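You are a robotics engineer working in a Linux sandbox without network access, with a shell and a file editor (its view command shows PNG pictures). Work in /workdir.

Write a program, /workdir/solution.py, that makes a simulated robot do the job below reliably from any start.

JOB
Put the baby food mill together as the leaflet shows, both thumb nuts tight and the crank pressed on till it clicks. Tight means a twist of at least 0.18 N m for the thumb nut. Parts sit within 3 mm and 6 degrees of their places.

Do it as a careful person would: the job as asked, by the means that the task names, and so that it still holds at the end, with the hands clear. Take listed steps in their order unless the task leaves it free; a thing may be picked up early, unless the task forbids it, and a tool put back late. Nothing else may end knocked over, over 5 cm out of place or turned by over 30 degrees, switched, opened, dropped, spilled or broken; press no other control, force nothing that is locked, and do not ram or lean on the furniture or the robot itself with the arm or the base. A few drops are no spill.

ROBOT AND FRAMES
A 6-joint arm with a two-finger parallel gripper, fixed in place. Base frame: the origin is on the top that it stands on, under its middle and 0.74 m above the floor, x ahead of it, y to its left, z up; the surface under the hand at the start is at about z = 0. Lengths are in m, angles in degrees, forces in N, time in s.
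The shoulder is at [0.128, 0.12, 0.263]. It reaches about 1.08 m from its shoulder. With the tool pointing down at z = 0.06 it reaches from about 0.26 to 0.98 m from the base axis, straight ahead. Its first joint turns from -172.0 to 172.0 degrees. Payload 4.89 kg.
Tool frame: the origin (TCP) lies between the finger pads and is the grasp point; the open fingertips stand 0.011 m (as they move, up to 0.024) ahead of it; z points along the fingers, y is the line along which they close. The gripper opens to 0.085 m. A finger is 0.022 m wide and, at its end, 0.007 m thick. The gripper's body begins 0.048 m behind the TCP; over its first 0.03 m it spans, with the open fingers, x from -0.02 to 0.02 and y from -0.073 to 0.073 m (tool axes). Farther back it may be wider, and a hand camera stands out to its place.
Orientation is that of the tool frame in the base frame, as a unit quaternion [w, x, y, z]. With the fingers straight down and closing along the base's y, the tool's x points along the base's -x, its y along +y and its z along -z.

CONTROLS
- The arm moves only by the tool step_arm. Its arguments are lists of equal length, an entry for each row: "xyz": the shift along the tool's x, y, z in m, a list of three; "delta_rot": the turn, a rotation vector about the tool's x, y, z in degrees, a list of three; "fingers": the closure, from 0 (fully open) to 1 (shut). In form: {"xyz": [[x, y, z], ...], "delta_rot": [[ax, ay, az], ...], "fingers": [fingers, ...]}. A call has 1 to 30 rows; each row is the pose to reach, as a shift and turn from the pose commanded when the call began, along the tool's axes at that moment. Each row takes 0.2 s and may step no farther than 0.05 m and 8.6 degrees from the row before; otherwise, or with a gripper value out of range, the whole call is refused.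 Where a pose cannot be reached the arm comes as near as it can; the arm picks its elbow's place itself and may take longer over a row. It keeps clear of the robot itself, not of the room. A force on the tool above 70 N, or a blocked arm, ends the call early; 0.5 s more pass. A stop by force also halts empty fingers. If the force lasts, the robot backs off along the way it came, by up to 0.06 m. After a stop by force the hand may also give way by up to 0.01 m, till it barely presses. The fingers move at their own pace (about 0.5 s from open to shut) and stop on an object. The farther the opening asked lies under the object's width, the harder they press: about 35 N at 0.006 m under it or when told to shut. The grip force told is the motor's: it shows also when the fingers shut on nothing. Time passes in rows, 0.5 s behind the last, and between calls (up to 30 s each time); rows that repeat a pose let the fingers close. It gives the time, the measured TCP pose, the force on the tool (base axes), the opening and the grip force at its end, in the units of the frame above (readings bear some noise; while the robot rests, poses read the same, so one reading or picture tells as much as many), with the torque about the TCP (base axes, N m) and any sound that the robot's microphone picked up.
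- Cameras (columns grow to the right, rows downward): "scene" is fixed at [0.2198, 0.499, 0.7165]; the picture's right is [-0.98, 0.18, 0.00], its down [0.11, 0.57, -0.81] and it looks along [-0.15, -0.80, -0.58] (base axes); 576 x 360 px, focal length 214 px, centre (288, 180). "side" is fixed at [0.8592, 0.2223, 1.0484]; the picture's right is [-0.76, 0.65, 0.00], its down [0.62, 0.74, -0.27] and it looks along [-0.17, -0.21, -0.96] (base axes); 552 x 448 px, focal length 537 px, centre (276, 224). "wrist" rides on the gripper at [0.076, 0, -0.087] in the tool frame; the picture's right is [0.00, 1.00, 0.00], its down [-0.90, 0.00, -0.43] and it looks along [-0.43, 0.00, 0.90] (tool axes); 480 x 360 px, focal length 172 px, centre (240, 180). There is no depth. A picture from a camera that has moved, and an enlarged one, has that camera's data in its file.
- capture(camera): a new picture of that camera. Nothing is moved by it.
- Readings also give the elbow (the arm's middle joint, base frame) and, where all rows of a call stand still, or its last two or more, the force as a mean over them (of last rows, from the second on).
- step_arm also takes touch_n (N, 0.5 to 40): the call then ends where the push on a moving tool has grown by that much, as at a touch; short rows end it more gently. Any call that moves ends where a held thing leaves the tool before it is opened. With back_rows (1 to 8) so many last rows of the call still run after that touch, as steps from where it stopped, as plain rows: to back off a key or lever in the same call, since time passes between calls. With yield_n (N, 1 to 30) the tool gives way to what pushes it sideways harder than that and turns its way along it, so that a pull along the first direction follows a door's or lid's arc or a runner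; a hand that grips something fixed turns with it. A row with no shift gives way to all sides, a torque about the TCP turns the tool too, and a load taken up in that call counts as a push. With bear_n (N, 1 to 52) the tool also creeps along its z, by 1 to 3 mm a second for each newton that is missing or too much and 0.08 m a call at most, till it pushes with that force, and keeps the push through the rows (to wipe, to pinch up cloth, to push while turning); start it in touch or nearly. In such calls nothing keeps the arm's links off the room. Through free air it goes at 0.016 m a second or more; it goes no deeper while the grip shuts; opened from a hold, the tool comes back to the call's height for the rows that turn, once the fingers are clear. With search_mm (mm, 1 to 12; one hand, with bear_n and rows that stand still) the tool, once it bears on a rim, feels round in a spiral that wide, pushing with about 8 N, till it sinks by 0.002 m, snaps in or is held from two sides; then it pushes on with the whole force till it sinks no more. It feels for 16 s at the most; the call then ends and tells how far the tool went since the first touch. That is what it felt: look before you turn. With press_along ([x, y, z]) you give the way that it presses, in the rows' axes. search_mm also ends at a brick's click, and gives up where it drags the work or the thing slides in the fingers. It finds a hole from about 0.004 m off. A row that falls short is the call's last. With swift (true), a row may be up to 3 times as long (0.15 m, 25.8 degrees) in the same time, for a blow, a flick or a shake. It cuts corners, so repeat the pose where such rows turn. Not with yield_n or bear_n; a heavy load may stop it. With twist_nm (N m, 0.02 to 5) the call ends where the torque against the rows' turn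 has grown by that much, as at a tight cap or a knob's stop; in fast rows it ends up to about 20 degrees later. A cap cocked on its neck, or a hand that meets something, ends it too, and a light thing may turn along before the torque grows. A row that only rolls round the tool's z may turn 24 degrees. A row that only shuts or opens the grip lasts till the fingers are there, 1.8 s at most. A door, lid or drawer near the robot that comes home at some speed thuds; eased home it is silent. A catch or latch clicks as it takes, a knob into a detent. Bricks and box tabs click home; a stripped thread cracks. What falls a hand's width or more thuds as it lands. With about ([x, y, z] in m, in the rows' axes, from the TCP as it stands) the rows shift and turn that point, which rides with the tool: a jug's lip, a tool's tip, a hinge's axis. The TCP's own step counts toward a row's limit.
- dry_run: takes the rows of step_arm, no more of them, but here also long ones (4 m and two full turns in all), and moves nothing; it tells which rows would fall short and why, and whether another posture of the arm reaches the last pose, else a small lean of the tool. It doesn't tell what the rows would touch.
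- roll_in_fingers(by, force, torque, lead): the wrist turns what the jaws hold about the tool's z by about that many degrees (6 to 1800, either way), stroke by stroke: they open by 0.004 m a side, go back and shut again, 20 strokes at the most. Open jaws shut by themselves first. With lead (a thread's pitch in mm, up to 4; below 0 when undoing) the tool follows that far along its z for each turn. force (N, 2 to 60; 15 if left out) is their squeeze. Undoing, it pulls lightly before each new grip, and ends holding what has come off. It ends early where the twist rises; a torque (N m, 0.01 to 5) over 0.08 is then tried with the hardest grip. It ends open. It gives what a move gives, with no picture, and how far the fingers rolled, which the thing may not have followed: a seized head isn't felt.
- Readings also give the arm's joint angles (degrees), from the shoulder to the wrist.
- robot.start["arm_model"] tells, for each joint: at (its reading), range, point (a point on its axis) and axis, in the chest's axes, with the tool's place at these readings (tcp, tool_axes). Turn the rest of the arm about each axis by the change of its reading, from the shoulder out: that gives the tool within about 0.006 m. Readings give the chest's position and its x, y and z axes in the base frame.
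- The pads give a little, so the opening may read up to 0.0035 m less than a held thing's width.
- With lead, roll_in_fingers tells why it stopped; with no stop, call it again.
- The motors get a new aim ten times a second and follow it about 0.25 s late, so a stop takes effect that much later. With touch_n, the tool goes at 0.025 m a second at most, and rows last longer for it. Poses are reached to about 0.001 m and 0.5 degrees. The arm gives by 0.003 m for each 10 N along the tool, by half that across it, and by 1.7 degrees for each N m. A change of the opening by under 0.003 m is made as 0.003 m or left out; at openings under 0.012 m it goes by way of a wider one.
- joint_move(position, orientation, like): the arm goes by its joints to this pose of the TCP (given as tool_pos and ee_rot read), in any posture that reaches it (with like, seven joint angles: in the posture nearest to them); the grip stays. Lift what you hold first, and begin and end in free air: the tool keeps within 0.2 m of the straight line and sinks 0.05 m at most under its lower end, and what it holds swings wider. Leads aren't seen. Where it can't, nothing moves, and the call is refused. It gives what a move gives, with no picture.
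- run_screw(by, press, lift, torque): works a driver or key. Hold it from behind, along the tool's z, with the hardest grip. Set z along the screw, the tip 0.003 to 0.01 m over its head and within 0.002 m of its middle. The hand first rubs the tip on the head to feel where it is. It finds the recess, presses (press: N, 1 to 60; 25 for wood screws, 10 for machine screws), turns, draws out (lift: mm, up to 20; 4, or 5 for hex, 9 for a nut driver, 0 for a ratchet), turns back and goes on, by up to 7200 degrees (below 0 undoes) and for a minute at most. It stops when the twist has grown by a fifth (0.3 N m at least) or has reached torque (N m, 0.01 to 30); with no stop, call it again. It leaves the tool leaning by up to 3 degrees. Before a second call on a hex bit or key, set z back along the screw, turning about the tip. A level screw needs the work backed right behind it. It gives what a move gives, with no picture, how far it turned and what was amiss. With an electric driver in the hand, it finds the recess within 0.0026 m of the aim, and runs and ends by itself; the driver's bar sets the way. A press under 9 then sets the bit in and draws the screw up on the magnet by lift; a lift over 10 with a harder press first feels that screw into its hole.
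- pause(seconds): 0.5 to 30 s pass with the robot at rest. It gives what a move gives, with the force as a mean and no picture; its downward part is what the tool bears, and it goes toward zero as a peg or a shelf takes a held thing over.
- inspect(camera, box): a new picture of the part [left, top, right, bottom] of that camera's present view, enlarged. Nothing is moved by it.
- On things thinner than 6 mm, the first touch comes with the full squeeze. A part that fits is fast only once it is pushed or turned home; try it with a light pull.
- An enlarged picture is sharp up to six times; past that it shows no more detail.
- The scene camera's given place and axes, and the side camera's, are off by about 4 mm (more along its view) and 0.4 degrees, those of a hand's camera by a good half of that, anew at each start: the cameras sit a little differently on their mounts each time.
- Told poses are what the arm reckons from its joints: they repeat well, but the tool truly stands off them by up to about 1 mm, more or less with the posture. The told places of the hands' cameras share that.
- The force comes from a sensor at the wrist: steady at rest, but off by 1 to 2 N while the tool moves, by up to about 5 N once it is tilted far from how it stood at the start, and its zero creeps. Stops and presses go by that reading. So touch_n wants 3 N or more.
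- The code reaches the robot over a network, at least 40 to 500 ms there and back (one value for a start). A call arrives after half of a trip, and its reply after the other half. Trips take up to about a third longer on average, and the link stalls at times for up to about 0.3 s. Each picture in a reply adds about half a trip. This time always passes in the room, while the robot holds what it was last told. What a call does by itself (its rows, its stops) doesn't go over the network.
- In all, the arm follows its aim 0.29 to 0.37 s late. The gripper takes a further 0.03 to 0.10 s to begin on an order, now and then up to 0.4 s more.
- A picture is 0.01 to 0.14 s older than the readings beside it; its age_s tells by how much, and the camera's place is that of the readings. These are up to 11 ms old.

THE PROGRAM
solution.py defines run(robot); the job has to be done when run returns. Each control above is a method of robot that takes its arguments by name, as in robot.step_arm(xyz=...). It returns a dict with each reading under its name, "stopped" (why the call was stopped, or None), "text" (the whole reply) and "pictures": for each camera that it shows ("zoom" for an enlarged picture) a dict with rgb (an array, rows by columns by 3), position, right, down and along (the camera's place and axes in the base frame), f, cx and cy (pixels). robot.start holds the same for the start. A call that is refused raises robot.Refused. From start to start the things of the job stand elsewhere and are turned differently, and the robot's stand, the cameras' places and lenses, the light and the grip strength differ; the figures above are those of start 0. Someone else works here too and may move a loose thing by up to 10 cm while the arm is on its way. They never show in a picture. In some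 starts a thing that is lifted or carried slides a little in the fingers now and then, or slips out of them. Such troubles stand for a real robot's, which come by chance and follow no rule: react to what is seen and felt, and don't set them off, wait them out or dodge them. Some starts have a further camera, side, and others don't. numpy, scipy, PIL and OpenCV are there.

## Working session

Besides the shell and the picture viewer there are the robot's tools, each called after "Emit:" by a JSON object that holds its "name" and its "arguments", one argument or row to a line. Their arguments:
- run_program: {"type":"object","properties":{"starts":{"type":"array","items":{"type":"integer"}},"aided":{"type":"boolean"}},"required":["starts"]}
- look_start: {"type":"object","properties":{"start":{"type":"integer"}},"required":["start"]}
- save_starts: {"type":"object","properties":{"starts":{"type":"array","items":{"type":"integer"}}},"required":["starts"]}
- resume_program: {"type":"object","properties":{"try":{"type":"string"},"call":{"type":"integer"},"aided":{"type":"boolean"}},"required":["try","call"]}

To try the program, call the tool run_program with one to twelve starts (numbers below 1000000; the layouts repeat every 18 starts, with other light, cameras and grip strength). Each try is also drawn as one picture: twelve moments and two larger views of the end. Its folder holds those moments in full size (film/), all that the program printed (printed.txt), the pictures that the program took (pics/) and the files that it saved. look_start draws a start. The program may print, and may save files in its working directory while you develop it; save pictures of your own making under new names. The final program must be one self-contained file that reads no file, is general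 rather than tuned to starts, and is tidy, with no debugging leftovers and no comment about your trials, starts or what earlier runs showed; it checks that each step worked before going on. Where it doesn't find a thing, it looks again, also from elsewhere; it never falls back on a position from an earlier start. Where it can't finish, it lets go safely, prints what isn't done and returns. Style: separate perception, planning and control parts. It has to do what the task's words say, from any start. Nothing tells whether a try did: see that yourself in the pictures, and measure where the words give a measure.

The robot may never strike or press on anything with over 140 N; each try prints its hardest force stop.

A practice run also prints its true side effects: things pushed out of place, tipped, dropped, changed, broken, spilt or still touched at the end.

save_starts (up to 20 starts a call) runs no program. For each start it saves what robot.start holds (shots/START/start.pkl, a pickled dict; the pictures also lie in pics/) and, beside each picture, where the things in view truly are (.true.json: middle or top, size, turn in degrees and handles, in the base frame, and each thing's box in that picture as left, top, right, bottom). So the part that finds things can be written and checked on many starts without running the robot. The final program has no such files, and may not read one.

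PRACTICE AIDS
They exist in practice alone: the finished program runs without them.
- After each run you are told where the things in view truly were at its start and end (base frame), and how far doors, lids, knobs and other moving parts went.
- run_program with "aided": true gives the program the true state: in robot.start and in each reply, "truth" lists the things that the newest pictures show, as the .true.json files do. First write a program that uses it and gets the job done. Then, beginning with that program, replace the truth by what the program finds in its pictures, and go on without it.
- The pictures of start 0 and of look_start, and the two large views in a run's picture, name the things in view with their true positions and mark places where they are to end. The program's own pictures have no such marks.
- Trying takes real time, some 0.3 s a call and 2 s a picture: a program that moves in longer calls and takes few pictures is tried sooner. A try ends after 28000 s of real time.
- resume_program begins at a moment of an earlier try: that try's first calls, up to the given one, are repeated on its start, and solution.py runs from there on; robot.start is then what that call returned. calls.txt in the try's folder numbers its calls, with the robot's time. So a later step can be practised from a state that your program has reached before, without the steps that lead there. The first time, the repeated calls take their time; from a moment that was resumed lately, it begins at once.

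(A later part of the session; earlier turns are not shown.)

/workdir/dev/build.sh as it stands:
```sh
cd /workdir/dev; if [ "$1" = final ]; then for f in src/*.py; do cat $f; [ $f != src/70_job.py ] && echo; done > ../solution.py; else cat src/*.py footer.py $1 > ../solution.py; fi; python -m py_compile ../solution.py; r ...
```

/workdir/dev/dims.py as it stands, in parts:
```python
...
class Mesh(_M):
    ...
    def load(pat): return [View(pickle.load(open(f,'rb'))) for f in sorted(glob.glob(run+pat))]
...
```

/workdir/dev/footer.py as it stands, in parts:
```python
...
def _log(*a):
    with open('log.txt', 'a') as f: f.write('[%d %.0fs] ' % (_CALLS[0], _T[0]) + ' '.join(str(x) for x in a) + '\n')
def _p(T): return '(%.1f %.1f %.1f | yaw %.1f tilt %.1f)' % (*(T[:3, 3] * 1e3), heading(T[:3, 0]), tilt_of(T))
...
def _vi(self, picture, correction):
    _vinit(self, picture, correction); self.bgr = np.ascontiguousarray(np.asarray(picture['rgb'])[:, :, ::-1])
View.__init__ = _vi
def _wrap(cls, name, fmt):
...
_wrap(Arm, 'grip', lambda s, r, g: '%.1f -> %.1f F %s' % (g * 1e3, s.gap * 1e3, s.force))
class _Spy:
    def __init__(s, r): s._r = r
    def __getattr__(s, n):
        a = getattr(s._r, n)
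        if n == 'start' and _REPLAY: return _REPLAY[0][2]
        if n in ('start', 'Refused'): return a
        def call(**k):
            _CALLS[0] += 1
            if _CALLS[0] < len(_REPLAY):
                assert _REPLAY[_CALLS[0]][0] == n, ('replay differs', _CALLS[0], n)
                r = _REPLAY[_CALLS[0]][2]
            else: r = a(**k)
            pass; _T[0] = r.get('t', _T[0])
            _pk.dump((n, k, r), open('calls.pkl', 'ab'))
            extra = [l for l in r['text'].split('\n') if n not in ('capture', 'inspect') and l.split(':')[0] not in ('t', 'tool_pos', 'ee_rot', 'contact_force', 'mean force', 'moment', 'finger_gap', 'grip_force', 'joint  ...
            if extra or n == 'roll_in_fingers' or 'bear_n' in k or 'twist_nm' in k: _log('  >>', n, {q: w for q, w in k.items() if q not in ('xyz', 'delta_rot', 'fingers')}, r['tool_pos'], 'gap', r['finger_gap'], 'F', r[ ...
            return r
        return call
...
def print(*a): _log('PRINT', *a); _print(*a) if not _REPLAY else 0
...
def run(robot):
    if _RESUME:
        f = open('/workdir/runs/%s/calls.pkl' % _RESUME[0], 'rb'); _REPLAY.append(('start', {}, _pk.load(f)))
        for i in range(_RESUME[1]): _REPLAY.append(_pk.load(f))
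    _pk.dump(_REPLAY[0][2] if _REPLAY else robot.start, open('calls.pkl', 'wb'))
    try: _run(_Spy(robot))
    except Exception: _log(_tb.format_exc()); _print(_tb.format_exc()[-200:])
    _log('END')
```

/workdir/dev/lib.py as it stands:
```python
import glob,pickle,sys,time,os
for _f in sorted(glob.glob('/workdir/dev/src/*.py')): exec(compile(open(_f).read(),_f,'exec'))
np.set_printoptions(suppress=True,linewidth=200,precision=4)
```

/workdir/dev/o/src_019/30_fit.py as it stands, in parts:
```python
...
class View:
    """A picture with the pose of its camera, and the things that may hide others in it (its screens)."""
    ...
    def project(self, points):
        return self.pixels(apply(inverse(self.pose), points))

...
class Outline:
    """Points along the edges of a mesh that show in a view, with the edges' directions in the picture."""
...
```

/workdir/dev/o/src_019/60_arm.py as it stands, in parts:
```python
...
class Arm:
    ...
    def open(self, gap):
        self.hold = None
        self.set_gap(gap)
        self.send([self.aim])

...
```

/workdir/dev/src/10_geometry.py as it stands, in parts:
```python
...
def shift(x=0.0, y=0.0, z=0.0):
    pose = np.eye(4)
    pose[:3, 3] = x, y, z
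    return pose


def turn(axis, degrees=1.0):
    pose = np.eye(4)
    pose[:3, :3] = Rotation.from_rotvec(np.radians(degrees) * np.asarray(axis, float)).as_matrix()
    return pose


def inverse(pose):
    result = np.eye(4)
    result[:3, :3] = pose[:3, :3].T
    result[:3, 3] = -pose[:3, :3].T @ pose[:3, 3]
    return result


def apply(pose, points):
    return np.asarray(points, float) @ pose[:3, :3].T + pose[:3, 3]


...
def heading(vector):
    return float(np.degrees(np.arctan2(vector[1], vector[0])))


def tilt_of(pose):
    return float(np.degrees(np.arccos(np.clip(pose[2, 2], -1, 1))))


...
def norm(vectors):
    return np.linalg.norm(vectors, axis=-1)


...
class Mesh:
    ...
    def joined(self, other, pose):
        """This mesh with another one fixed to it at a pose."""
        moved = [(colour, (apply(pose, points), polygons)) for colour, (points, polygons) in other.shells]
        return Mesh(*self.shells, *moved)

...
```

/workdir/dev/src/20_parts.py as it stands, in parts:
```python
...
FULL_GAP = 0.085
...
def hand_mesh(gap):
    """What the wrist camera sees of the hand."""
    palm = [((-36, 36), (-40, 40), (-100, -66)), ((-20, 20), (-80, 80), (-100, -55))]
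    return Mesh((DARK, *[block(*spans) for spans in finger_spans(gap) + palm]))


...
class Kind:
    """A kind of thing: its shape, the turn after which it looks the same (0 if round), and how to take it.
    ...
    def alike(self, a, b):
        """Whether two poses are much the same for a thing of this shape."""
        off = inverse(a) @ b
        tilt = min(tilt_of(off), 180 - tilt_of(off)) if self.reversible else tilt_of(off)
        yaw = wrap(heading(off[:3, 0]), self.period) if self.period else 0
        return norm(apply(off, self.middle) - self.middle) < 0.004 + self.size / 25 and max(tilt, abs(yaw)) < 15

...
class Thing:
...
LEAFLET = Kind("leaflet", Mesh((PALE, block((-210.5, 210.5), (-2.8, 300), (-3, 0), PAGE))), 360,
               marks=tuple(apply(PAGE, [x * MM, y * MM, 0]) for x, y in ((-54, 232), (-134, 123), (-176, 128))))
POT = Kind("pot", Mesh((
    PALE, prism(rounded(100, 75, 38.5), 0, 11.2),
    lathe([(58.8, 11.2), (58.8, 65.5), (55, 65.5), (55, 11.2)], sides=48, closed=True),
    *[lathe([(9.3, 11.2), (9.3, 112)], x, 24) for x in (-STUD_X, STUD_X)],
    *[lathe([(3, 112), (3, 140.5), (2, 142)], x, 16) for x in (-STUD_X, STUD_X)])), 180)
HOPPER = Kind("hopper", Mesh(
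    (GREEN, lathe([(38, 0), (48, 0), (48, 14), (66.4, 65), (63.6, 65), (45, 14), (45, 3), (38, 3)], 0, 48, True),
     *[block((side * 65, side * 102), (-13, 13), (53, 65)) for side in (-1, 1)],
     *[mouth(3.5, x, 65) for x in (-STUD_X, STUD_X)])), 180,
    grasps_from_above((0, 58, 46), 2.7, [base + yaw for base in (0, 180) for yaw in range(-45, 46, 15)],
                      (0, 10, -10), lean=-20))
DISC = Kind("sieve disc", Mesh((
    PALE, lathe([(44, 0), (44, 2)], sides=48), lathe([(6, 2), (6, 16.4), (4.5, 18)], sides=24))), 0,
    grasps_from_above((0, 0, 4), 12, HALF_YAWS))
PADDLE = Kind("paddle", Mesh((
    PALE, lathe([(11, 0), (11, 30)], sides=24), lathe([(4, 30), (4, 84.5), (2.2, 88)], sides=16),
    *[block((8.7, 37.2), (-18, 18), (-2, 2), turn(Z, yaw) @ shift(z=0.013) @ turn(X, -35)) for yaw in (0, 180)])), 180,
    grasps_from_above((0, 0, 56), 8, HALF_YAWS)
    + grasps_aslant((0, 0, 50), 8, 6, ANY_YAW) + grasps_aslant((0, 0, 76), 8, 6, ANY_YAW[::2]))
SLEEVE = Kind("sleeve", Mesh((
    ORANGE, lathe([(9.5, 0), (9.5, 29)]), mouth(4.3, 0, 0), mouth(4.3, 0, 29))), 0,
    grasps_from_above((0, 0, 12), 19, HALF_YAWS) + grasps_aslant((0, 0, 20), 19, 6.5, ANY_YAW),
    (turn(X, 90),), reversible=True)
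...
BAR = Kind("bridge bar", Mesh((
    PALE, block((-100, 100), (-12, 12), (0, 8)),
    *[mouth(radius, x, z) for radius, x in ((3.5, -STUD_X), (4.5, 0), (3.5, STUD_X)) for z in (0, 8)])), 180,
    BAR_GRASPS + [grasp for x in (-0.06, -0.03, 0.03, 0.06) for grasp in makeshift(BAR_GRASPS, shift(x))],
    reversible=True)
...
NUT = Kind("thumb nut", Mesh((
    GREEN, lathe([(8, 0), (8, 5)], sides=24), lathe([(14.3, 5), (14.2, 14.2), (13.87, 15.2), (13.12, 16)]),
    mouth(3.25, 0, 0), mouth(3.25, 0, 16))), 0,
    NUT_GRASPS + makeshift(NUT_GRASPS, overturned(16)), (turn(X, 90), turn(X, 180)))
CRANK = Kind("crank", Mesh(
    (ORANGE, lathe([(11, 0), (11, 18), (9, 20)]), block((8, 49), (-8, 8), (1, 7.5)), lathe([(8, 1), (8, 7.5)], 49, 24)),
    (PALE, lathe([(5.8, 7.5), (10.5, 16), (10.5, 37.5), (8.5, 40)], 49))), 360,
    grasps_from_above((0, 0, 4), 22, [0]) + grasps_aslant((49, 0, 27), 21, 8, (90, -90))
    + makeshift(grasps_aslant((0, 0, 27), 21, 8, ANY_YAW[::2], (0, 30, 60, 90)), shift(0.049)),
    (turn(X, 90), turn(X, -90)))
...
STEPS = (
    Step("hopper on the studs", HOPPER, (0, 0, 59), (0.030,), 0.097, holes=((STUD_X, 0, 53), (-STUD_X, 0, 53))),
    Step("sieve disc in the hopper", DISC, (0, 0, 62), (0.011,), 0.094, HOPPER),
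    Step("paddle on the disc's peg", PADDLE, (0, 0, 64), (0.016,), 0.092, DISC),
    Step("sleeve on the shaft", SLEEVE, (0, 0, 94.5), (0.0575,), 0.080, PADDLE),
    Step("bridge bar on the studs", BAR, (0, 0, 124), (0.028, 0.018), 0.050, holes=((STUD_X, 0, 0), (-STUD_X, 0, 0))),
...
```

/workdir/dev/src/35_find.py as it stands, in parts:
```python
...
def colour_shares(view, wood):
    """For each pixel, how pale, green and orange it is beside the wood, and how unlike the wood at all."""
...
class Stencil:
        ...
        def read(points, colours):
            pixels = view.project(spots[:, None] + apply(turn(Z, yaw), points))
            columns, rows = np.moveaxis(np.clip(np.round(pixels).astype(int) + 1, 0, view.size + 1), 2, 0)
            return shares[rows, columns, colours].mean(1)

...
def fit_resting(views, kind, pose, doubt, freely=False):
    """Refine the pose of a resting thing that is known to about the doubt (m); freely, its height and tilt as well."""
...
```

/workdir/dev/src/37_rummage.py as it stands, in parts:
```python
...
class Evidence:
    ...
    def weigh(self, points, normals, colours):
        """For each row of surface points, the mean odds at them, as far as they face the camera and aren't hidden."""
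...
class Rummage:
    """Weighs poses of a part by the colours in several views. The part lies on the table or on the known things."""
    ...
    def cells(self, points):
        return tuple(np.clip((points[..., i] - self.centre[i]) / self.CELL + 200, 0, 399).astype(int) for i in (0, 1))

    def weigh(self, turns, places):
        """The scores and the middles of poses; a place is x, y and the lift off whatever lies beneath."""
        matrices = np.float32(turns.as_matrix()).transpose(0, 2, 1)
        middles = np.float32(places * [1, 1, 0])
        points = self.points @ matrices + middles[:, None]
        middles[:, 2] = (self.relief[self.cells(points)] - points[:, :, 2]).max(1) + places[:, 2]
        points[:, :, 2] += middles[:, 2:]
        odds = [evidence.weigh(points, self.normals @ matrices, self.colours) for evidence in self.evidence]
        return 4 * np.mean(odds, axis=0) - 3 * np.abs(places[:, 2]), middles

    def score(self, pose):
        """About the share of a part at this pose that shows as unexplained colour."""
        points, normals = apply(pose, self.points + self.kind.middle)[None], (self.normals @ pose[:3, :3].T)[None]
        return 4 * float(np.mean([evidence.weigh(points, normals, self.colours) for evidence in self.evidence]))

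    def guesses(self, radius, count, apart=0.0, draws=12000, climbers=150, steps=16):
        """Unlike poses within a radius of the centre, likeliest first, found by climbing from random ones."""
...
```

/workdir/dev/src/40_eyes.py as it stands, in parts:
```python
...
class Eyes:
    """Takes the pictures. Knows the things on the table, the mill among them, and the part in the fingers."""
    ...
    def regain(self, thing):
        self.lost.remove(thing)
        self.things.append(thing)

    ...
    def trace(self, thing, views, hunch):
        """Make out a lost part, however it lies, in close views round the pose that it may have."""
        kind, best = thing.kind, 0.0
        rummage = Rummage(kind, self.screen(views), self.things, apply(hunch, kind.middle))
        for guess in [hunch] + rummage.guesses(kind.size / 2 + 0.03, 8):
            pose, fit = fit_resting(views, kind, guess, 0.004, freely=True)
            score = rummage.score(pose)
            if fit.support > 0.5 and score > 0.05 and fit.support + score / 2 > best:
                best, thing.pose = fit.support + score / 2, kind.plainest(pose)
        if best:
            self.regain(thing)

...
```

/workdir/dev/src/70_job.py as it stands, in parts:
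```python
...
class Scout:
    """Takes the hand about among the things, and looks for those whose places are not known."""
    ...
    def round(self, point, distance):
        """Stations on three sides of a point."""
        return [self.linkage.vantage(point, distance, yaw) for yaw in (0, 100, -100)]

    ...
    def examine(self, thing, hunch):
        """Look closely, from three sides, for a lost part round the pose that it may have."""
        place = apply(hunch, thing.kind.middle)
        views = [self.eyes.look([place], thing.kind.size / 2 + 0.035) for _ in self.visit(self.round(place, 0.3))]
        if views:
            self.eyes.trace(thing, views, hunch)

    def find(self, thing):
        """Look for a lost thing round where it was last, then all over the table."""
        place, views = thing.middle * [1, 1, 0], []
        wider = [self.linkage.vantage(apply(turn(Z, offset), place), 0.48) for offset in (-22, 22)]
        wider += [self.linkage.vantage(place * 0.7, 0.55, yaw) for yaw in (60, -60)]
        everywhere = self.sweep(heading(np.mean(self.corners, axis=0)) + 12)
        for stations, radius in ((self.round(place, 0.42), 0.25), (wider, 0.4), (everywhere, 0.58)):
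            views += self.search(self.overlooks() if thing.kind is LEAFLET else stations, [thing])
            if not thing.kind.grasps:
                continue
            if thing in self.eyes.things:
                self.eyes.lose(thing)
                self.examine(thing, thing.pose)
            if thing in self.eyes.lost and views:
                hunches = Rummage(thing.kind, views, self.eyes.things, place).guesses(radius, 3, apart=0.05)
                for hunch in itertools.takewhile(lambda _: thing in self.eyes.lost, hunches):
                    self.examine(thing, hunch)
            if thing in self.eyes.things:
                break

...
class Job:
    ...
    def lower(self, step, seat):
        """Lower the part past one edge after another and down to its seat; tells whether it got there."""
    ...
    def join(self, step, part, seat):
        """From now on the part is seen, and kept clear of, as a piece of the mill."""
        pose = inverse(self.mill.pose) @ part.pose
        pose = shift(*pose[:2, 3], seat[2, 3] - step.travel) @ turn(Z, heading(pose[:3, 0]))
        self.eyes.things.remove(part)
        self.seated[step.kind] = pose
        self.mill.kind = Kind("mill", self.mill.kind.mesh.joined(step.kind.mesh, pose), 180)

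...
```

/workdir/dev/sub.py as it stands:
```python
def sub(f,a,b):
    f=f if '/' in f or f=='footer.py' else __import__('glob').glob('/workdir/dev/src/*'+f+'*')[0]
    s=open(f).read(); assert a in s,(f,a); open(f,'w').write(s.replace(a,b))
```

```bash
cd /workdir/dev && cat > e.py <<'EOF'
from sub import sub
sub('job','''                self.examine(thing, thing.pose)
            if thing in self.eyes.lost and views:
''','''                self.examine(thing, thing.pose)
                if thing in self.eyes.lost:
                    self.eyes.regain(thing)
            elif views:
''')
sub('footer.py','''self.bgr = np.ascontiguousarray''','''self.raw = (picture, correction); self.bgr = np.ascontiguousarray''')
sub('footer.py','''class _Spy:''','''_KINDS = (LEAFLET, POT, HOPPER, DISC, PADDLE, SLEEVE, BAR, NUT, CRANK)
_JOINED = []; _TRUTH = {}; _INJECT = [None]; _DROPS = {}; _STATE = None; _START = [None]; _JOB = [None]; _STEP = [0]
def _plain(things): return [(t.kind.name, t.pose) for t in things]
def _mill(joined):
    mesh = POT.mesh
    for i, pose in joined: mesh = mesh.joined(STEPS[i].kind.mesh, pose)
    return Kind('mill', mesh, 180) if joined else POT
def _things(plain, joined): return [Thing(_mill(joined) if n in ('mill', 'pot') else [k for k in _KINDS if k.name == n][0], p) for n, p in plain]
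def _true(kind): return [(np.round(np.array(t['centre']) * 1e3), t.get('yaw'), t.get('tilt')) for t in _TRUTH.get(kind.name.split()[-1], [])]
_look = Eyes.look
def _lk(self, *a, **k):
    v = _look(self, *a, **k); v.raw += (self.wood, self.arm.gap); return v
Eyes.look = _lk
_rinit = Rummage.__init__
def _ri(self, kind, views, things, centre):
    _rinit(self, kind, views, things, centre); self.tag = 'rum_%d.pkl' % _CALLS[0]
    _pk.dump((kind.name, [v.raw for v in views], _plain(things), list(_JOINED), centre, _true(kind)), open(self.tag, 'wb'))
Rummage.__init__ = _ri
_wrap(Rummage, 'guesses', lambda s, r, *a, **k: '%s %s ' % (s.kind.name, s.tag) + ' '.join('%s t%.0f %.2f' % (np.round(apply(p, s.kind.middle) * 1e3), tilt_of(p), s.score(p)) for p in r[:3]))
_wrap(Eyes, 'trace', lambda s, r, t, *a: '%s %s mid %s %s TRUE %s' % (t.kind.name, 'FOUND' if t in s.things else 'NOT FOUND', np.round(t.middle * 1e3), _p(t.pose), _true(t.kind)))
_join = Job.join
def _jn(self, step, part, seat): _join(self, step, part, seat); _JOINED.append((STEPS.index(step), self.seated[step.kind]))
Job.join = _jn
_do = Job.do
def _d(self, step):
    _STEP[0] = k = STEPS.index(step); e = self.eyes
    if _STATE and k < _STATE[1]: return True
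    _pk.dump((_CALLS[0], _START[0], e.correction, e.wood, _plain(e.things), _plain(e.lost), list(_JOINED), self.scout.corners, self.arm.aim, self.arm.closure), open('state_%d.pkl' % k, 'wb'))
    _log('STEP', k, step.name)
    return _do(self, step)
Job.do = _d
_survey = Scout.survey
def _sv(self, mill):
    if not _STATE: return _survey(self, mill)
    e = self.eyes
    _CALLS[0], _, e.correction, e.wood, things, lost, joined, self.corners, aim, self.arm.closure = _pk.load(open('/workdir/runs/%s/state_%d.pkl' % _STATE, 'rb'))
    _JOINED[:] = joined; e.things, e.lost = _things(things, joined), _things(lost, joined)
    for i, t in enumerate(e.things):
        if t.kind.name in ('mill', 'pot'): mill.kind, mill.pose = t.kind, t.pose; e.things[i] = mill
    for i, pose in joined: _JOB[0].seated[STEPS[i].kind] = pose
    self.arm.read(self.arm.robot._r.start); self.arm.aim = aim
Scout.survey = _sv
_jinit = Job.__init__
def _ji(self, robot): _jinit(self, robot); _JOB[0] = self
Job.__init__ = _ji
_insert = Job.insert
def _ins(self, step, seat):
    if _DROPS.get(_STEP[0]): _INJECT[0] = _DROPS[_STEP[0]].pop(0)
    return _insert(self, step, seat)
Job.insert = _ins
class _Spy:''')
sub('footer.py','''        if n in ('start', 'Refused'): return a
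''','''        if n == 'start' and _STATE: return _START[0]
        if n in ('start', 'Refused'): return a
''')
sub('footer.py','''            else: r = a(**k)
''','''            elif n == 'step_arm' and _INJECT[0] is not None:
                m = max(1, int(_INJECT[0] * len(k['xyz']))); _INJECT[0] = None
                k = {q: (w + w[-1:] * 3)[:min(30, m + 3)] for q, w in k.items()}
                k['fingers'] = k['fingers'][:m] + [max(0, 1 - (_JOB[0].handler.width + 0.02) / FULL_GAP)] * (len(k['xyz']) - m)
                r = dict(a(**k)); r['stopped'] = 'INJECTED: the held thing left the tool'; _log('INJECTED at', r['tool_pos'])
            else: r = a(**k)
            seen = {}
            for t in r.get('truth') or []: seen.setdefault(t['name'].split()[-1], []).append(t)
            _TRUTH.update(seen)
''')
sub('footer.py','''    if _RESUME:
''','''    _START[0] = _pk.load(open('/workdir/runs/%s/state_%d.pkl' % _STATE, 'rb'))[1] if _STATE else dict(robot.start)
    if 'random' in _DROPS:
        g = np.random.default_rng(int(abs(_START[0]['tool_pos'][0] * 1e4)) + _DROPS['seed'])
        _DROPS.update({i: [g.uniform(*_DROPS['random'])] for i in _DROPS['steps']})
    if _RESUME:
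''')
EOF
python e.py; echo "_DROPS.update(random=(0.1,0.6),seed=0,steps=range(8))" > xd.py; sh build.sh xd.py
cat > s.sh <<'EOF'
# s.sh run : events only
for d in /workdir/runs/$1*; do echo "== $d"; grep "PRINT\|END\|Error\|  File\|lower.*False\|LOGFAIL\|\] lose\|final False\|INJECTED at\|\] trace\|stopped.*force on the tool\|blocked\|out of reach" $d/log.txt | sed 's/ (.*\..s cpu)//; s/ {.*} / /; s/ gap .* M \[[^]]*\]//; s/array(//g; s/\. */ /g2' | cut -c1-${W:-200}; done
EOF
sed -i 's#; s/\\. \*/ /g2##' s.sh; cat s.sh
```

```text
# s.sh run : events only
for d in /workdir/runs/$1*; do echo "== $d"; grep "PRINT\|END\|Error\|  File\|lower.*False\|LOGFAIL\|\] lose\|final False\|INJECTED at\|\] trace\|stopped.*force on the tool\|blocked\|out of reach" $d/log.txt | sed 's/ (.*\..s cpu)//; s/ {.*} / /; s/ gap .* M \[[^]]*\]//; s/array(//g' | cut -c1-${W:-200}; done
```

Emit:
{"name": "run_program", "arguments": {
  "starts": [2,5],
  "aided": true
}}

```text
start 2: the program ran to its end; ended at 415 s after 235 calls; force stops 0; side effects: none; picture: runs/020_start2/film.png
truly, at the start (base frame, m): food mill pot middle [0.582, 0.028, 0.071], turned 51.0 degrees; mill hopper middle [0.909, -0.158, 0.033], turned 143.0 degrees; sieve disc middle [0.852, -0.382, 0.009], turned 135.0 degrees; mill paddle middle [0.726, -0.308, 0.044], turned 33.0 degrees; pressure sleeve middle [0.687, -0.238, 0.015], turned -169.0 degrees; bridge bar middle [0.766, -0.197, 0.004], turned 136.0 degrees; thumb nut middle [0.665, -0.176, 0.008], turned 91.0 degrees; thumb nut middle [0.879, -0.305, 0.008], turned -44.0 degrees; mill crank middle [0.73, -0.039, 0.011], turned 23.0 degrees
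truly, at the end (base frame, m): food mill pot middle [0.582, 0.028, 0.071], turned 51.0 degrees; mill hopper middle [0.582, 0.028, 0.092], turned -129.0 degrees; sieve disc middle [0.583, 0.028, 0.071], turned 179.0 degrees; mill paddle middle [0.652, -0.207, 0.01], turned 131.0 degrees; pressure sleeve middle [0.687, -0.238, 0.015], turned -169.0 degrees; bridge bar middle [0.766, -0.197, 0.004], turned 136.0 degrees; thumb nut middle [0.645, -0.179, 0.008], turned 82.0 degrees; thumb nut middle [0.879, -0.305, 0.008], turned -44.0 degrees; mill crank middle [0.73, -0.039, 0.011], turned 23.0 degrees
hopper on the studs: the hopper is not where it was
hopper on the studs: the part slipped out of the fingers
the hopper caught on its way down
the hopper caught on its way down
sieve disc in the hopper: the part slipped out of the fingers
paddle on the disc's peg: the part slipped out of the fingers
paddle on the disc's peg: there is no way to take the paddle
paddle on the disc's peg: there is no way to take the paddle
paddle on the disc's peg: there is no way to take the paddle
paddle on the disc's peg: there is no way to take the paddle
paddle on the disc's peg: there is no way to take the paddle
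paddle on the disc's peg: there is no way to take the paddle
paddle on the disc's peg: there is no way to take the paddle
paddle on the disc's peg: there is no way to take the paddle
paddle on the disc's peg: there is no way to take the paddle
paddle on the disc's peg: there is no way to take the paddle
paddle on the disc's peg: there is no way to take the paddle
Not done: paddle on the disc's peg, sleeve on the shaft, bridge bar on the studs, first thumb nut tight, second thumb nut tight, crank pressed on

start 5: the program ran to its end; ended at 235 s after 177 calls; force stops 0; side effects: none; picture: runs/020_start5/film.png
truly, at the start (base frame, m): food mill pot middle [0.641, 0.059, 0.071], turned 26.0 degrees; mill hopper middle [0.967, -0.129, 0.033], turned 136.0 degrees; sieve disc middle [0.855, -0.348, 0.009], turned -152.0 degrees; mill paddle middle [0.761, -0.262, 0.044], turned 54.0 degrees; pressure sleeve middle [0.748, -0.183, 0.015], turned -165.0 degrees; bridge bar middle [0.836, -0.18, 0.004], turned 133.0 degrees; thumb nut middle [0.667, -0.185, 0.008], turned -175.0 degrees; thumb nut middle [0.947, -0.272, 0.008], turned -54.0 degrees; mill crank middle [0.825, -0.043, 0.02], turned -121.0 degrees; food mill leaflet middle [0.5, -0.241, 0.133], turned 134.0 degrees
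truly, at the end (base frame, m): food mill pot middle [0.641, 0.059, 0.071], turned 26.0 degrees; mill hopper middle [0.641, 0.059, 0.092], turned -155.0 degrees; sieve disc middle [0.847, -0.305, 0.009], turned -153.0 degrees; mill paddle middle [0.761, -0.262, 0.044], turned 54.0 degrees; pressure sleeve middle [0.748, -0.183, 0.015], turned -165.0 degrees; bridge bar middle [0.836, -0.18, 0.004], turned 133.0 degrees; thumb nut middle [0.667, -0.185, 0.008], turned -175.0 degrees; thumb nut middle [0.947, -0.272, 0.008], turned -54.0 degrees; mill crank middle [0.846, -0.113, 0.011], turned 179.0 degrees
hopper on the studs: the part slipped out of the fingers
sieve disc in the hopper: the part slipped out of the fingers
sieve disc in the hopper: there is no way to take the sieve disc
sieve disc in the hopper: there is no way to take the sieve disc
sieve disc in the hopper: there is no way to take the sieve disc
sieve disc in the hopper: there is no way to take the sieve disc
sieve disc in the hopper: there is no way to take the sieve disc
sieve disc in the hopper: there is no way to take the sieve disc
sieve disc in the hopper: there is no way to take the sieve disc
sieve disc in the hopper: there is no way to take the sieve disc
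sieve disc in the hopper: there is no way to take the sieve disc
sieve disc in the hopper: there is no way to take the sieve disc
sieve disc in the hopper: there is no way to take the sieve disc
Not done: sieve disc in the hopper, paddle on the disc's peg, sleeve on the shaft, bridge bar on the studs, first thumb nut tight, second thumb nut tight, crank pressed on
```

```bash
cd /workdir/dev && sh s.sh 020 | head -90
```

```text
== /workdir/runs/020_start2
[29 30s] lose hopper
[29 30s] PRINT hopper on the studs: the hopper is not where it was
[33 36s] lose hopper
[40 52s] trace hopper FOUND mid [ 975. -219.   32.]
[48 70s] INJECTED at [0.7842, -0.1367, 0.1576]
[48 73s] PRINT hopper on the studs: the part slipped out of the fingers
[48 73s] lose hopper
[52 78s] lose hopper
[59 95s] trace hopper FOUND mid [ 887. -163.   32.]
[90 139s] lower hopper False
[90 139s] PRINT the hopper caught on its way down
[99 148s] lower hopper False
[99 148s] PRINT the hopper caught on its way down
[130 191s] INJECTED at [0.8389, -0.3358, 0.129]
[130 193s] PRINT sieve disc in the hopper: the part slipped out of the fingers
[130 193s] lose sieve disc
[134 198s] lose sieve disc
[141 215s] trace sieve disc FOUND mid [ 853. -384.    9.]
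[175 274s] INJECTED at [0.6511, -0.0724, 0.2025]
[175 277s] PRINT paddle on the disc's peg: the part slipped out of the fingers
[175 277s] lose paddle
[197 318s] trace paddle NOT FOUND mid [651. -72. 167.]
[204 342s] trace paddle FOUND mid [ 652. -207.   15.]
[204 342s] PRINT paddle on the disc's peg: there is no way to take the paddle
[207 356s] PRINT paddle on the disc's peg: there is no way to take the paddle
[211 362s] PRINT paddle on the disc's peg: there is no way to take the paddle
[214 369s] PRINT paddle on the disc's peg: there is no way to take the paddle
[217 376s] PRINT paddle on the disc's peg: there is no way to take the paddle
[220 383s] PRINT paddle on the disc's peg: there is no way to take the paddle
[223 389s] PRINT paddle on the disc's peg: there is no way to take the paddle
[226 396s] PRINT paddle on the disc's peg: there is no way to take the paddle
[229 402s] PRINT paddle on the disc's peg: there is no way to take the paddle
[232 408s] PRINT paddle on the disc's peg: there is no way to take the paddle
[235 414s] PRINT paddle on the disc's peg: there is no way to take the paddle
[235 414s] PRINT Not done: paddle on the disc's peg, sleeve on the shaft, bridge bar on the studs, first thumb nut tight, second thumb nut tight, crank pressed on
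[235 414s] END
== /workdir/runs/020_start5
[43 42s] INJECTED at [0.7366, 0.0838, 0.2529]
[43 46s] PRINT hopper on the studs: the part slipped out of the fingers
[43 46s] lose hopper
[46 48s] lose crank
[79 94s] trace hopper FOUND mid [889. -83.  41.]
[120 158s] INJECTED at [0.8168, -0.2074, 0.1833]
[120 160s] PRINT sieve disc in the hopper: the part slipped out of the fingers
[120 160s] lose sieve disc
[124 165s] lose sieve disc
[131 181s] trace sieve disc FOUND mid [ 847. -304.   -7.]
[131 181s] PRINT sieve disc in the hopper: there is no way to take the sieve disc
[136 193s] PRINT sieve disc in the hopper: there is no way to take the sieve disc
[141 198s] PRINT sieve disc in the hopper: there is no way to take the sieve disc
[146 203s] PRINT sieve disc in the hopper: there is no way to take the sieve disc
[150 207s] PRINT sieve disc in the hopper: there is no way to take the sieve disc
[154 212s] PRINT sieve disc in the hopper: there is no way to take the sieve disc
[159 216s] PRINT sieve disc in the hopper: there is no way to take the sieve disc
[163 220s] PRINT sieve disc in the hopper: there is no way to take the sieve disc
[168 225s] PRINT sieve disc in the hopper: there is no way to take the sieve disc
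[173 229s] PRINT sieve disc in the hopper: there is no way to take the sieve disc
[177 234s] PRINT sieve disc in the hopper: there is no way to take the sieve disc
[177 234s] PRINT Not done: sieve disc in the hopper, paddle on the disc's peg, sleeve on the shaft, bridge bar on the studs, first thumb nut tight, second thumb nut tight, crank pressed on
[177 234s] END
```

```bash
cd /workdir/dev && cat > rum.py <<'EOF'
from lib import *
KINDS=(LEAFLET, POT, HOPPER, DISC, PADDLE, SLEEVE, BAR, NUT, CRANK)
def _p(T): return '(%.0f %.0f %.0f y%.0f t%.0f)' % (*(T[:3, 3] * 1e3), heading(T[:3, 0]), tilt_of(T))
def mill(joined):
    mesh = POT.mesh
    for i, pose in joined: mesh = mesh.joined(STEPS[i].kind.mesh, pose)
    return Kind('mill', mesh, 180) if joined else POT
def things_of(plain, joined): return [Thing(mill(joined) if n in ('mill', 'pot') else [k for k in KINDS if k.name == n][0], p) for n, p in plain]
def load(run,n):
    name,raws,plain,joined,centre,true=pickle.load(open(glob.glob(f'/workdir/runs/{run}*')[-1]+f'/rum_{n}.pkl','rb'))
    kind=[k for k in KINDS if k.name==name][0]; things=things_of(plain,joined); views=[]
    for pic,cor,wood,gap in raws:
        v=View(pic,cor); v.colours=colour_shares(v,wood); v.hand=hand_mesh(gap); v.bgr=np.ascontiguousarray(pic['rgb'][:,:,::-1])
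        v.screens=[(v.hand,v.tool)]+[(t.kind.mesh,t.pose) for t in things]; views.append(v)
    return kind,views,things,centre,true
def draw(v,kind,poses,im=None):
    im=v.bgr.copy() if im is None else im
    for pose,c in zip(poses,((255,0,0),(0,0,255),(255,255,0))):
        for q in Outline(kind.mesh,inverse(v.pose)@pose,v,700,4).pixels: cv2.circle(im,tuple(np.round(q).astype(int)),1,c,-1)
    return im
if __name__=='__main__':
    kind,views,things,centre,true=load(sys.argv[1],sys.argv[2]); wide=len(sys.argv)>3
    t0=time.time(); R=Rummage(kind,views,things,centre); G=R.guesses(float(sys.argv[3]),3,apart=.05) if wide else R.guesses(kind.size/2+.03,8); print(kind.name,'true',true,'%.1fs'%(time.time()-t0))
    res=[]
    for g in G:
        if wide: print(_p(g),np.round(apply(g,kind.middle)*1e3),'%.2f'%R.score(g)); res.append((R.score(g),g)); continue
        p,f=fit_resting(views,kind,g,.004,True); s=R.score(p); res.append((f.support+s/2,p))
        print(_p(g),'%.2f'%R.score(g),'->',_p(p),np.round(apply(p,kind.middle)*1e3),'sup %.2f n %d score %.2f low %.1f'%(f.support,f.points,s,apply(p,kind.cloud)[:,2].min()*1e3))
    res.sort(key=lambda t:-t[0]); cols=np.unique(R.colours)
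    top=np.hstack([draw(v,kind,[r[1] for r in res[:1]]) for v in views[:3]])
    ev=np.hstack([cv2.cvtColor(np.uint8(np.clip(e.odds[1:-1,1:-1][:,:,cols].max(2)*128+127,0,255)),cv2.COLOR_GRAY2BGR) for e in R.evidence[:3]])
    cv2.imwrite('a.png',np.vstack([top,cv2.resize(ev,None,fx=1,fy=.5,interpolation=cv2.INTER_AREA)]))
EOF
ls ../runs/020_start*/rum*; python rum.py 020_start5 131; cp a.png b.png; python rum.py 020_start2 204
```

```text
../runs/020_start2/rum_141.pkl
../runs/020_start2/rum_190.pkl
../runs/020_start2/rum_197.pkl
../runs/020_start2/rum_204.pkl
../runs/020_start2/rum_40.pkl
../runs/020_start2/rum_59.pkl
../runs/020_start5/rum_131.pkl
../runs/020_start5/rum_72.pkl
../runs/020_start5/rum_79.pkl
sieve disc true [(array([ 847., -305.,    9.]), -153.0, 0)] 5.2s
(847 -304 -1 y-65 t1) 1.76 -> (847 -304 0 y-65 t0) [ 847. -304.    9.] sup 0.96 n 678 score 1.75 low -0.2
(846 -305 16 y171 t168) 1.52 -> (847 -304 2 y171 t180) [ 847. -304.   -7.] sup 1.00 n 522 score 1.69 low -15.9
paddle true [(array([ 652., -207.,   10.]), 131.0, 99)] 5.3s
(676 -183 11 y132 t19) 0.87 -> (675 -182 8 y133 t17) [ 681. -193.   50.] sup 0.25 n 829 score 0.83 low -0.8
(677 -192 17 y-55 t28) 0.86 -> (676 -190 16 y-58 t26) [ 662. -178.   55.] sup 0.24 n 871 score 0.82 low -0.7
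(678 -191 9 y-50 t25) 0.87 -> (678 -194 9 y-51 t29) [ 664. -178.   48.] sup 0.24 n 842 score 0.85 low -7.7
(675 -180 10 y135 t31) 0.85 -> (675 -179 5 y134 t30) [ 685. -198.   44.] sup 0.27 n 827 score 0.84 low -9.9
(679 -192 11 y-47 t18) 0.84 -> (679 -192 3 y-44 t14) [ 671. -185.   46.] sup 0.24 n 777 score 0.81 low -5.0
(673 -182 4 y-42 t20) 0.84 -> (673 -181 -4 y-40 t17) [ 679. -193.   38.] sup 0.29 n 756 score 0.78 low -11.5
(679 -185 17 y-40 t25) 0.80 -> (681 -183 17 y-43 t27) [ 663. -193.   56.] sup 0.27 n 843 score 0.74 low 6.5
(681 -185 10 y122 t18) 0.79 -> (678 -187 15 y127 t13) [ 669. -193.   58.] sup 0.26 n 818 score 0.75 low 12.6
```

View /workdir/dev/b.png

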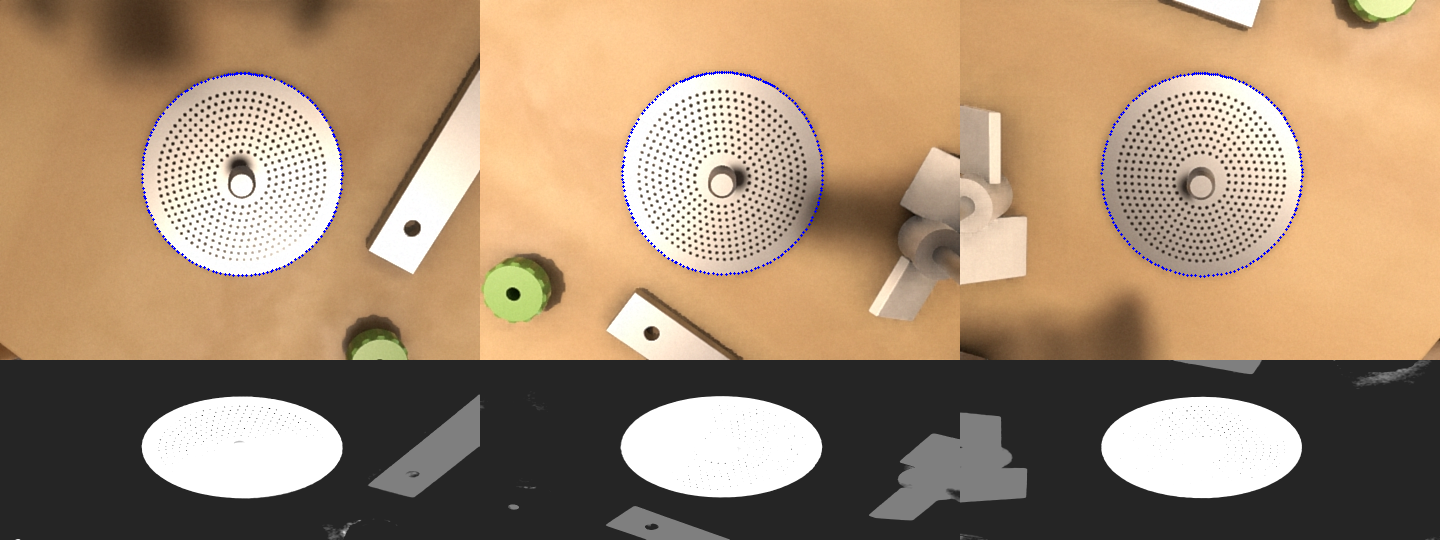

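View /workdir/dev/a.png

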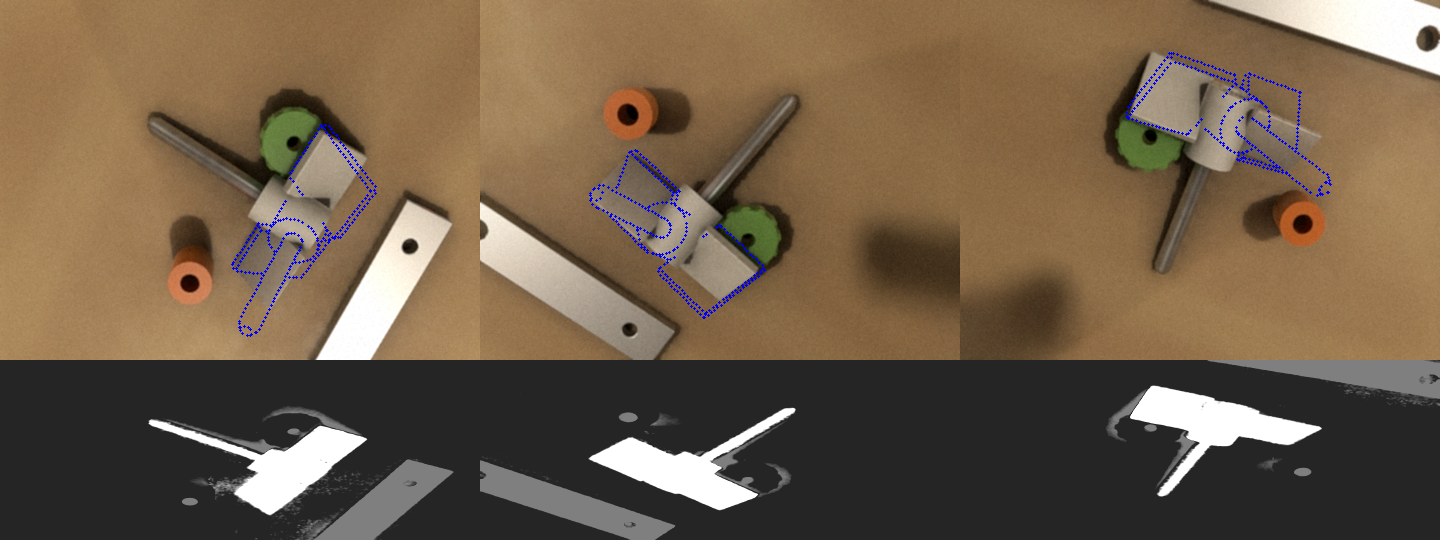

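```bash
cd /workdir/dev && cat > e.py <<'EOF'
from sub import sub
s=open('src/37_rummage.py').read()
a=s.index('    def weigh(self, turns, places)')
s=s[:a]+'''    def weigh(self, turns, places, propped):
        """The scores and the middles of poses.

        A place is x, y and the lift off the table or, where the part is propped, off whatever lies beneath it.
        """
        matrices = np.float32(turns.as_matrix()).transpose(0, 2, 1)
        middles = np.float32(places * [1, 1, 0])
        points = self.points @ matrices + middles[:, None]
        middles[:, 2] = (self.relief[self.cells(points)] * propped[:, None] - points[:, :, 2]).max(1) + places[:, 2]
        points[:, :, 2] += middles[:, 2:]
        odds = [evidence.weigh(points, self.normals @ matrices, self.colours) for evidence in self.evidence]
        return 4 * np.mean(odds, axis=0) - 3 * np.abs(places[:, 2]), middles

    def score(self, pose):
        """About the share of a part at this pose that shows as unexplained colour."""
        points, normals = apply(pose, self.points + self.kind.middle)[None], (self.normals @ pose[:3, :3].T)[None]
        return 4 * float(np.mean([evidence.weigh(points, normals, self.colours) for evidence in self.evidence]))

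    def draw(self, radius, count):
        """Random turns and places of the part near unexplained colours within a radius of the centre."""
        chance, rests = self.chance, self.kind.rests
        spots = np.concatenate([evidence.spots(self.colours, 4000, chance) for evidence in self.evidence])
        spots = np.concatenate([spots[norm((spots - self.centre)[:, :2]) < radius], [self.centre]])
        tilts = chance.normal(0, 1, (count, 3)) * [1, 1, 0] * chance.choice([0, 0.3, 1.2, 1.2], (count, 1))
        turns = (Rotation.from_rotvec(chance.uniform(0, 2 * np.pi, (count, 1)) * Z) * Rotation.from_rotvec(tilts)
                 * Rotation.from_matrix([rest[:3, :3] for rest in rests])[chance.integers(0, len(rests), count)])
        places = spots[chance.integers(0, len(spots), count)] - turns.apply(self.points.mean(0))
        return turns, (places + chance.normal(0, self.kind.size / 12, (count, 3))) * [1, 1, 0]

    def guesses(self, radius, count, apart=0.0, climbers=160, tries=16):
        """Unlike poses within a radius of the centre, likeliest first, found by climbing from random ones."""
        chance, size = self.chance, self.kind.size
        turns, places = self.draw(radius, 100 * climbers)
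        propped = chance.random(len(places)) < 0.7
        scores, middles = self.weigh(turns, places, propped)
        order = np.argsort(-scores)
        sorts = np.round(np.c_[turns.apply(Z) * 1.5, middles / (0.03 + size / 2)])[order]
        best = order[np.sort(np.unique(sorts, axis=0, return_index=True)[1])[:climbers]]
        for stride in np.geomspace(0.4, 0.03, 20):
            origin = np.repeat(best, tries)
            moves = chance.normal(0, stride, (len(origin), 6)) * (chance.random((len(origin), 6)) < 0.5)
            moves[::tries] = 0
            turns, propped = turns[origin] * Rotation.from_rotvec(moves[:, 3:]), propped[origin]
            places = places[origin] + moves[:, :3] * [size / 4, size / 4, 0.01]
            scores, middles = self.weigh(turns, places, propped)
            best = scores.reshape(-1, tries).argmax(1) + tries * np.arange(len(best))
        poses = []
        for i in best[np.argsort(-scores[best])]:
            pose = shift(*middles[i]) @ turn(turns[i].as_rotvec(degrees=True)) @ shift(*-self.kind.middle)
            taken = any(self.kind.alike(pose, other) or norm(apply(other, self.kind.middle) - middles[i]) < apart
                        for other in poses)
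            if len(poses) < count and scores[i] > 0 and not taken:
                poses.append(pose)
        return poses
'''
open('src/37_rummage.py','w').write(s)
sub('eyes','''            if fit.support > 0.5 and score > 0.05 and fit.support + score / 2 > best:
''','''            sunk = apply(pose, kind.cloud)[:, 2].min() < -0.003
            if fit.support > 0.5 and score > 0.05 and not sunk and fit.support + score / 2 > best:
''')
EOF
python e.py; python rum.py 020_start2 204; python rum.py 020_start2 190 .25;  python rum.py 020_start2 197 | head -3; python rum.py 020_start5 72 .25;  python rum.py 020_start5 79 | head -5
```

```text
paddle true [(array([ 652., -207.,   10.]), 131.0, 99)] 7.5s
(686 -177 19 y-49 t92) 0.98 -> (686 -179 21 y-49 t98) [ 652. -207.   15.] sup 0.56 n 816 score 0.92 low 0.0
(686 -177 12 y-48 t94) 0.97 -> (686 -179 20 y-49 t98) [ 652. -207.   14.] sup 0.55 n 812 score 0.92 low -0.5
(675 -183 7 y132 t20) 0.88 -> (673 -181 -0 y132 t20) [ 685. -192.   41.] sup 0.26 n 776 score 0.81 low -12.6
(677 -192 7 y-48 t21) 0.88 -> (678 -192 4 y-49 t21) [ 667. -181.   45.] sup 0.22 n 807 score 0.84 low -8.2
(677 -192 17 y-55 t29) 0.85 -> (675 -192 15 y-54 t26) [ 662. -178.   54.] sup 0.22 n 865 score 0.83 low -1.1
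(682 -174 29 y-52 t104) 0.84 -> (685 -179 23 y-52 t100) [ 652. -207.   15.] sup 0.49 n 807 score 0.91 low -2.6
(674 -179 12 y131 t33) 0.84 -> (675 -178 4 y133 t28) [ 682. -198.   42.] sup 0.26 n 798 score 0.85 low -9.9
(677 -190 7 y-47 t8) 0.83 -> (678 -189 9 y-46 t8) [ 672. -187.   52.] sup 0.28 n 768 score 0.75 low 4.5
paddle true [(array([ 652., -207.,   10.]), 131.0, 99)] 7.8s
(678 -189 24 y127 t44) [ 665. -162.   56.] 0.89
(686 -175 19 y-50 t89) [ 652. -203.   20.] 0.90
(662 -192 20 y-57 t96) [ 698. -166.   15.] 0.59
paddle true [(array([ 652., -207.,   10.]), 131.0, 99)] 7.5s
(686 -178 18 y-49 t96) 0.94 -> (685 -179 24 y-49 t98) [ 652. -207.   18.] sup 0.56 n 758 score 0.87 low 4.2
(683 -175 23 y-47 t91) 0.91 -> (684 -178 25 y-50 t99) [ 651. -207.   18.] sup 0.52 n 734 score 0.84 low 4.7
hopper true [(array([889., -84.,  42.]), 166.0, 13)] 7.5s
(949 -80 79 y-113 t122) [922. -80.  62.] 0.99
(879 -113 106 y141 t124) [878. -86.  87.] 0.74
hopper true [(array([889., -84.,  42.]), 166.0, 13)] 7.6s
(882 -86 9 y-18 t13) 0.92 -> (882 -86 10 y-15 t13) [889. -83.  41.] sup 0.90 n 1062 score 0.93 low -0.8
(897 -111 92 y165 t143) 0.86 -> (896 -110 91 y165 t142) [893. -91.  66.] sup 0.39 n 868 score 0.85 low -0.8
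(884 -52 90 y-13 t142) 0.84 -> (887 -53 90 y-11 t145) [890. -72.  63.] sup 0.32 n 876 score 0.79 low -1.3
(885 -109 88 y166 t147) 0.82 -> (885 -106 93 y167 t150) [891. -90.  65.] sup 0.37 n 881 score 0.81 low 3.4
```

View /workdir/dev/a.png

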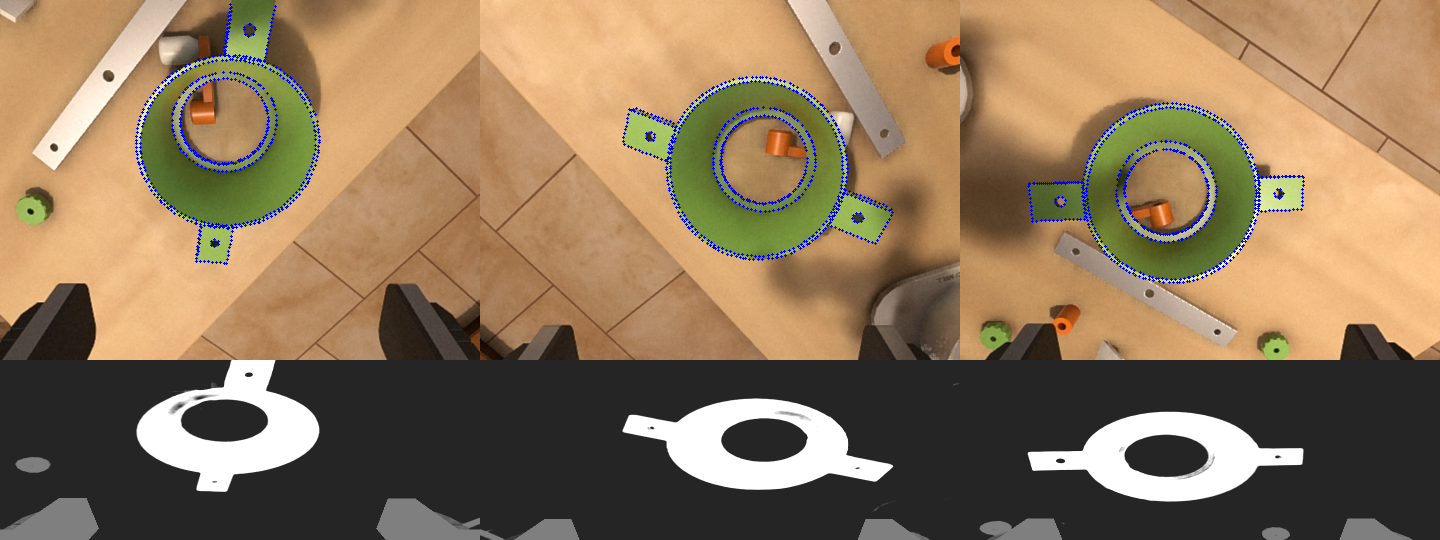

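```bash
cd /workdir/dev && cat > t12.py <<'EOF'
from rum import *
kind,views,things,centre,true=load('020_start2',204)
_,v2,_,_,_=load('020_start2',197)
R=Rummage(kind,views,things,centre); g=R.guesses(.07,1)[0]
views+=v2
for v in views: v.screens=v.screens[:1]
p,f=fit_resting(views,kind,g,.004,True); print(f.support)
pickle.dump(p,open('o/paddle_pose.pkl','wb'))
T=[]
for v in views[:3]:
    c=v.project(apply(p,kind.middle)).astype(int); x0,y0=np.clip(c-120,0,[240,120])
    im=cv2.resize(v.bgr[y0:y0+240,x0:x0+240],None,fx=2.3,fy=2.3,interpolation=cv2.INTER_CUBIC); im=np.clip(im*1.3,0,255).astype(np.uint8)
    for q in Outline(kind.mesh,inverse(v.pose)@p,v,700,4).pixels: cv2.circle(im,tuple(np.round((q-[x0,y0]+.5)*2.3).astype(int)),1,(255,0,0),-1)
    T.append(im)
cv2.imwrite('a.png',np.hstack(T))
EOF
python t12.py
```

```text
0.5219885277246654
```

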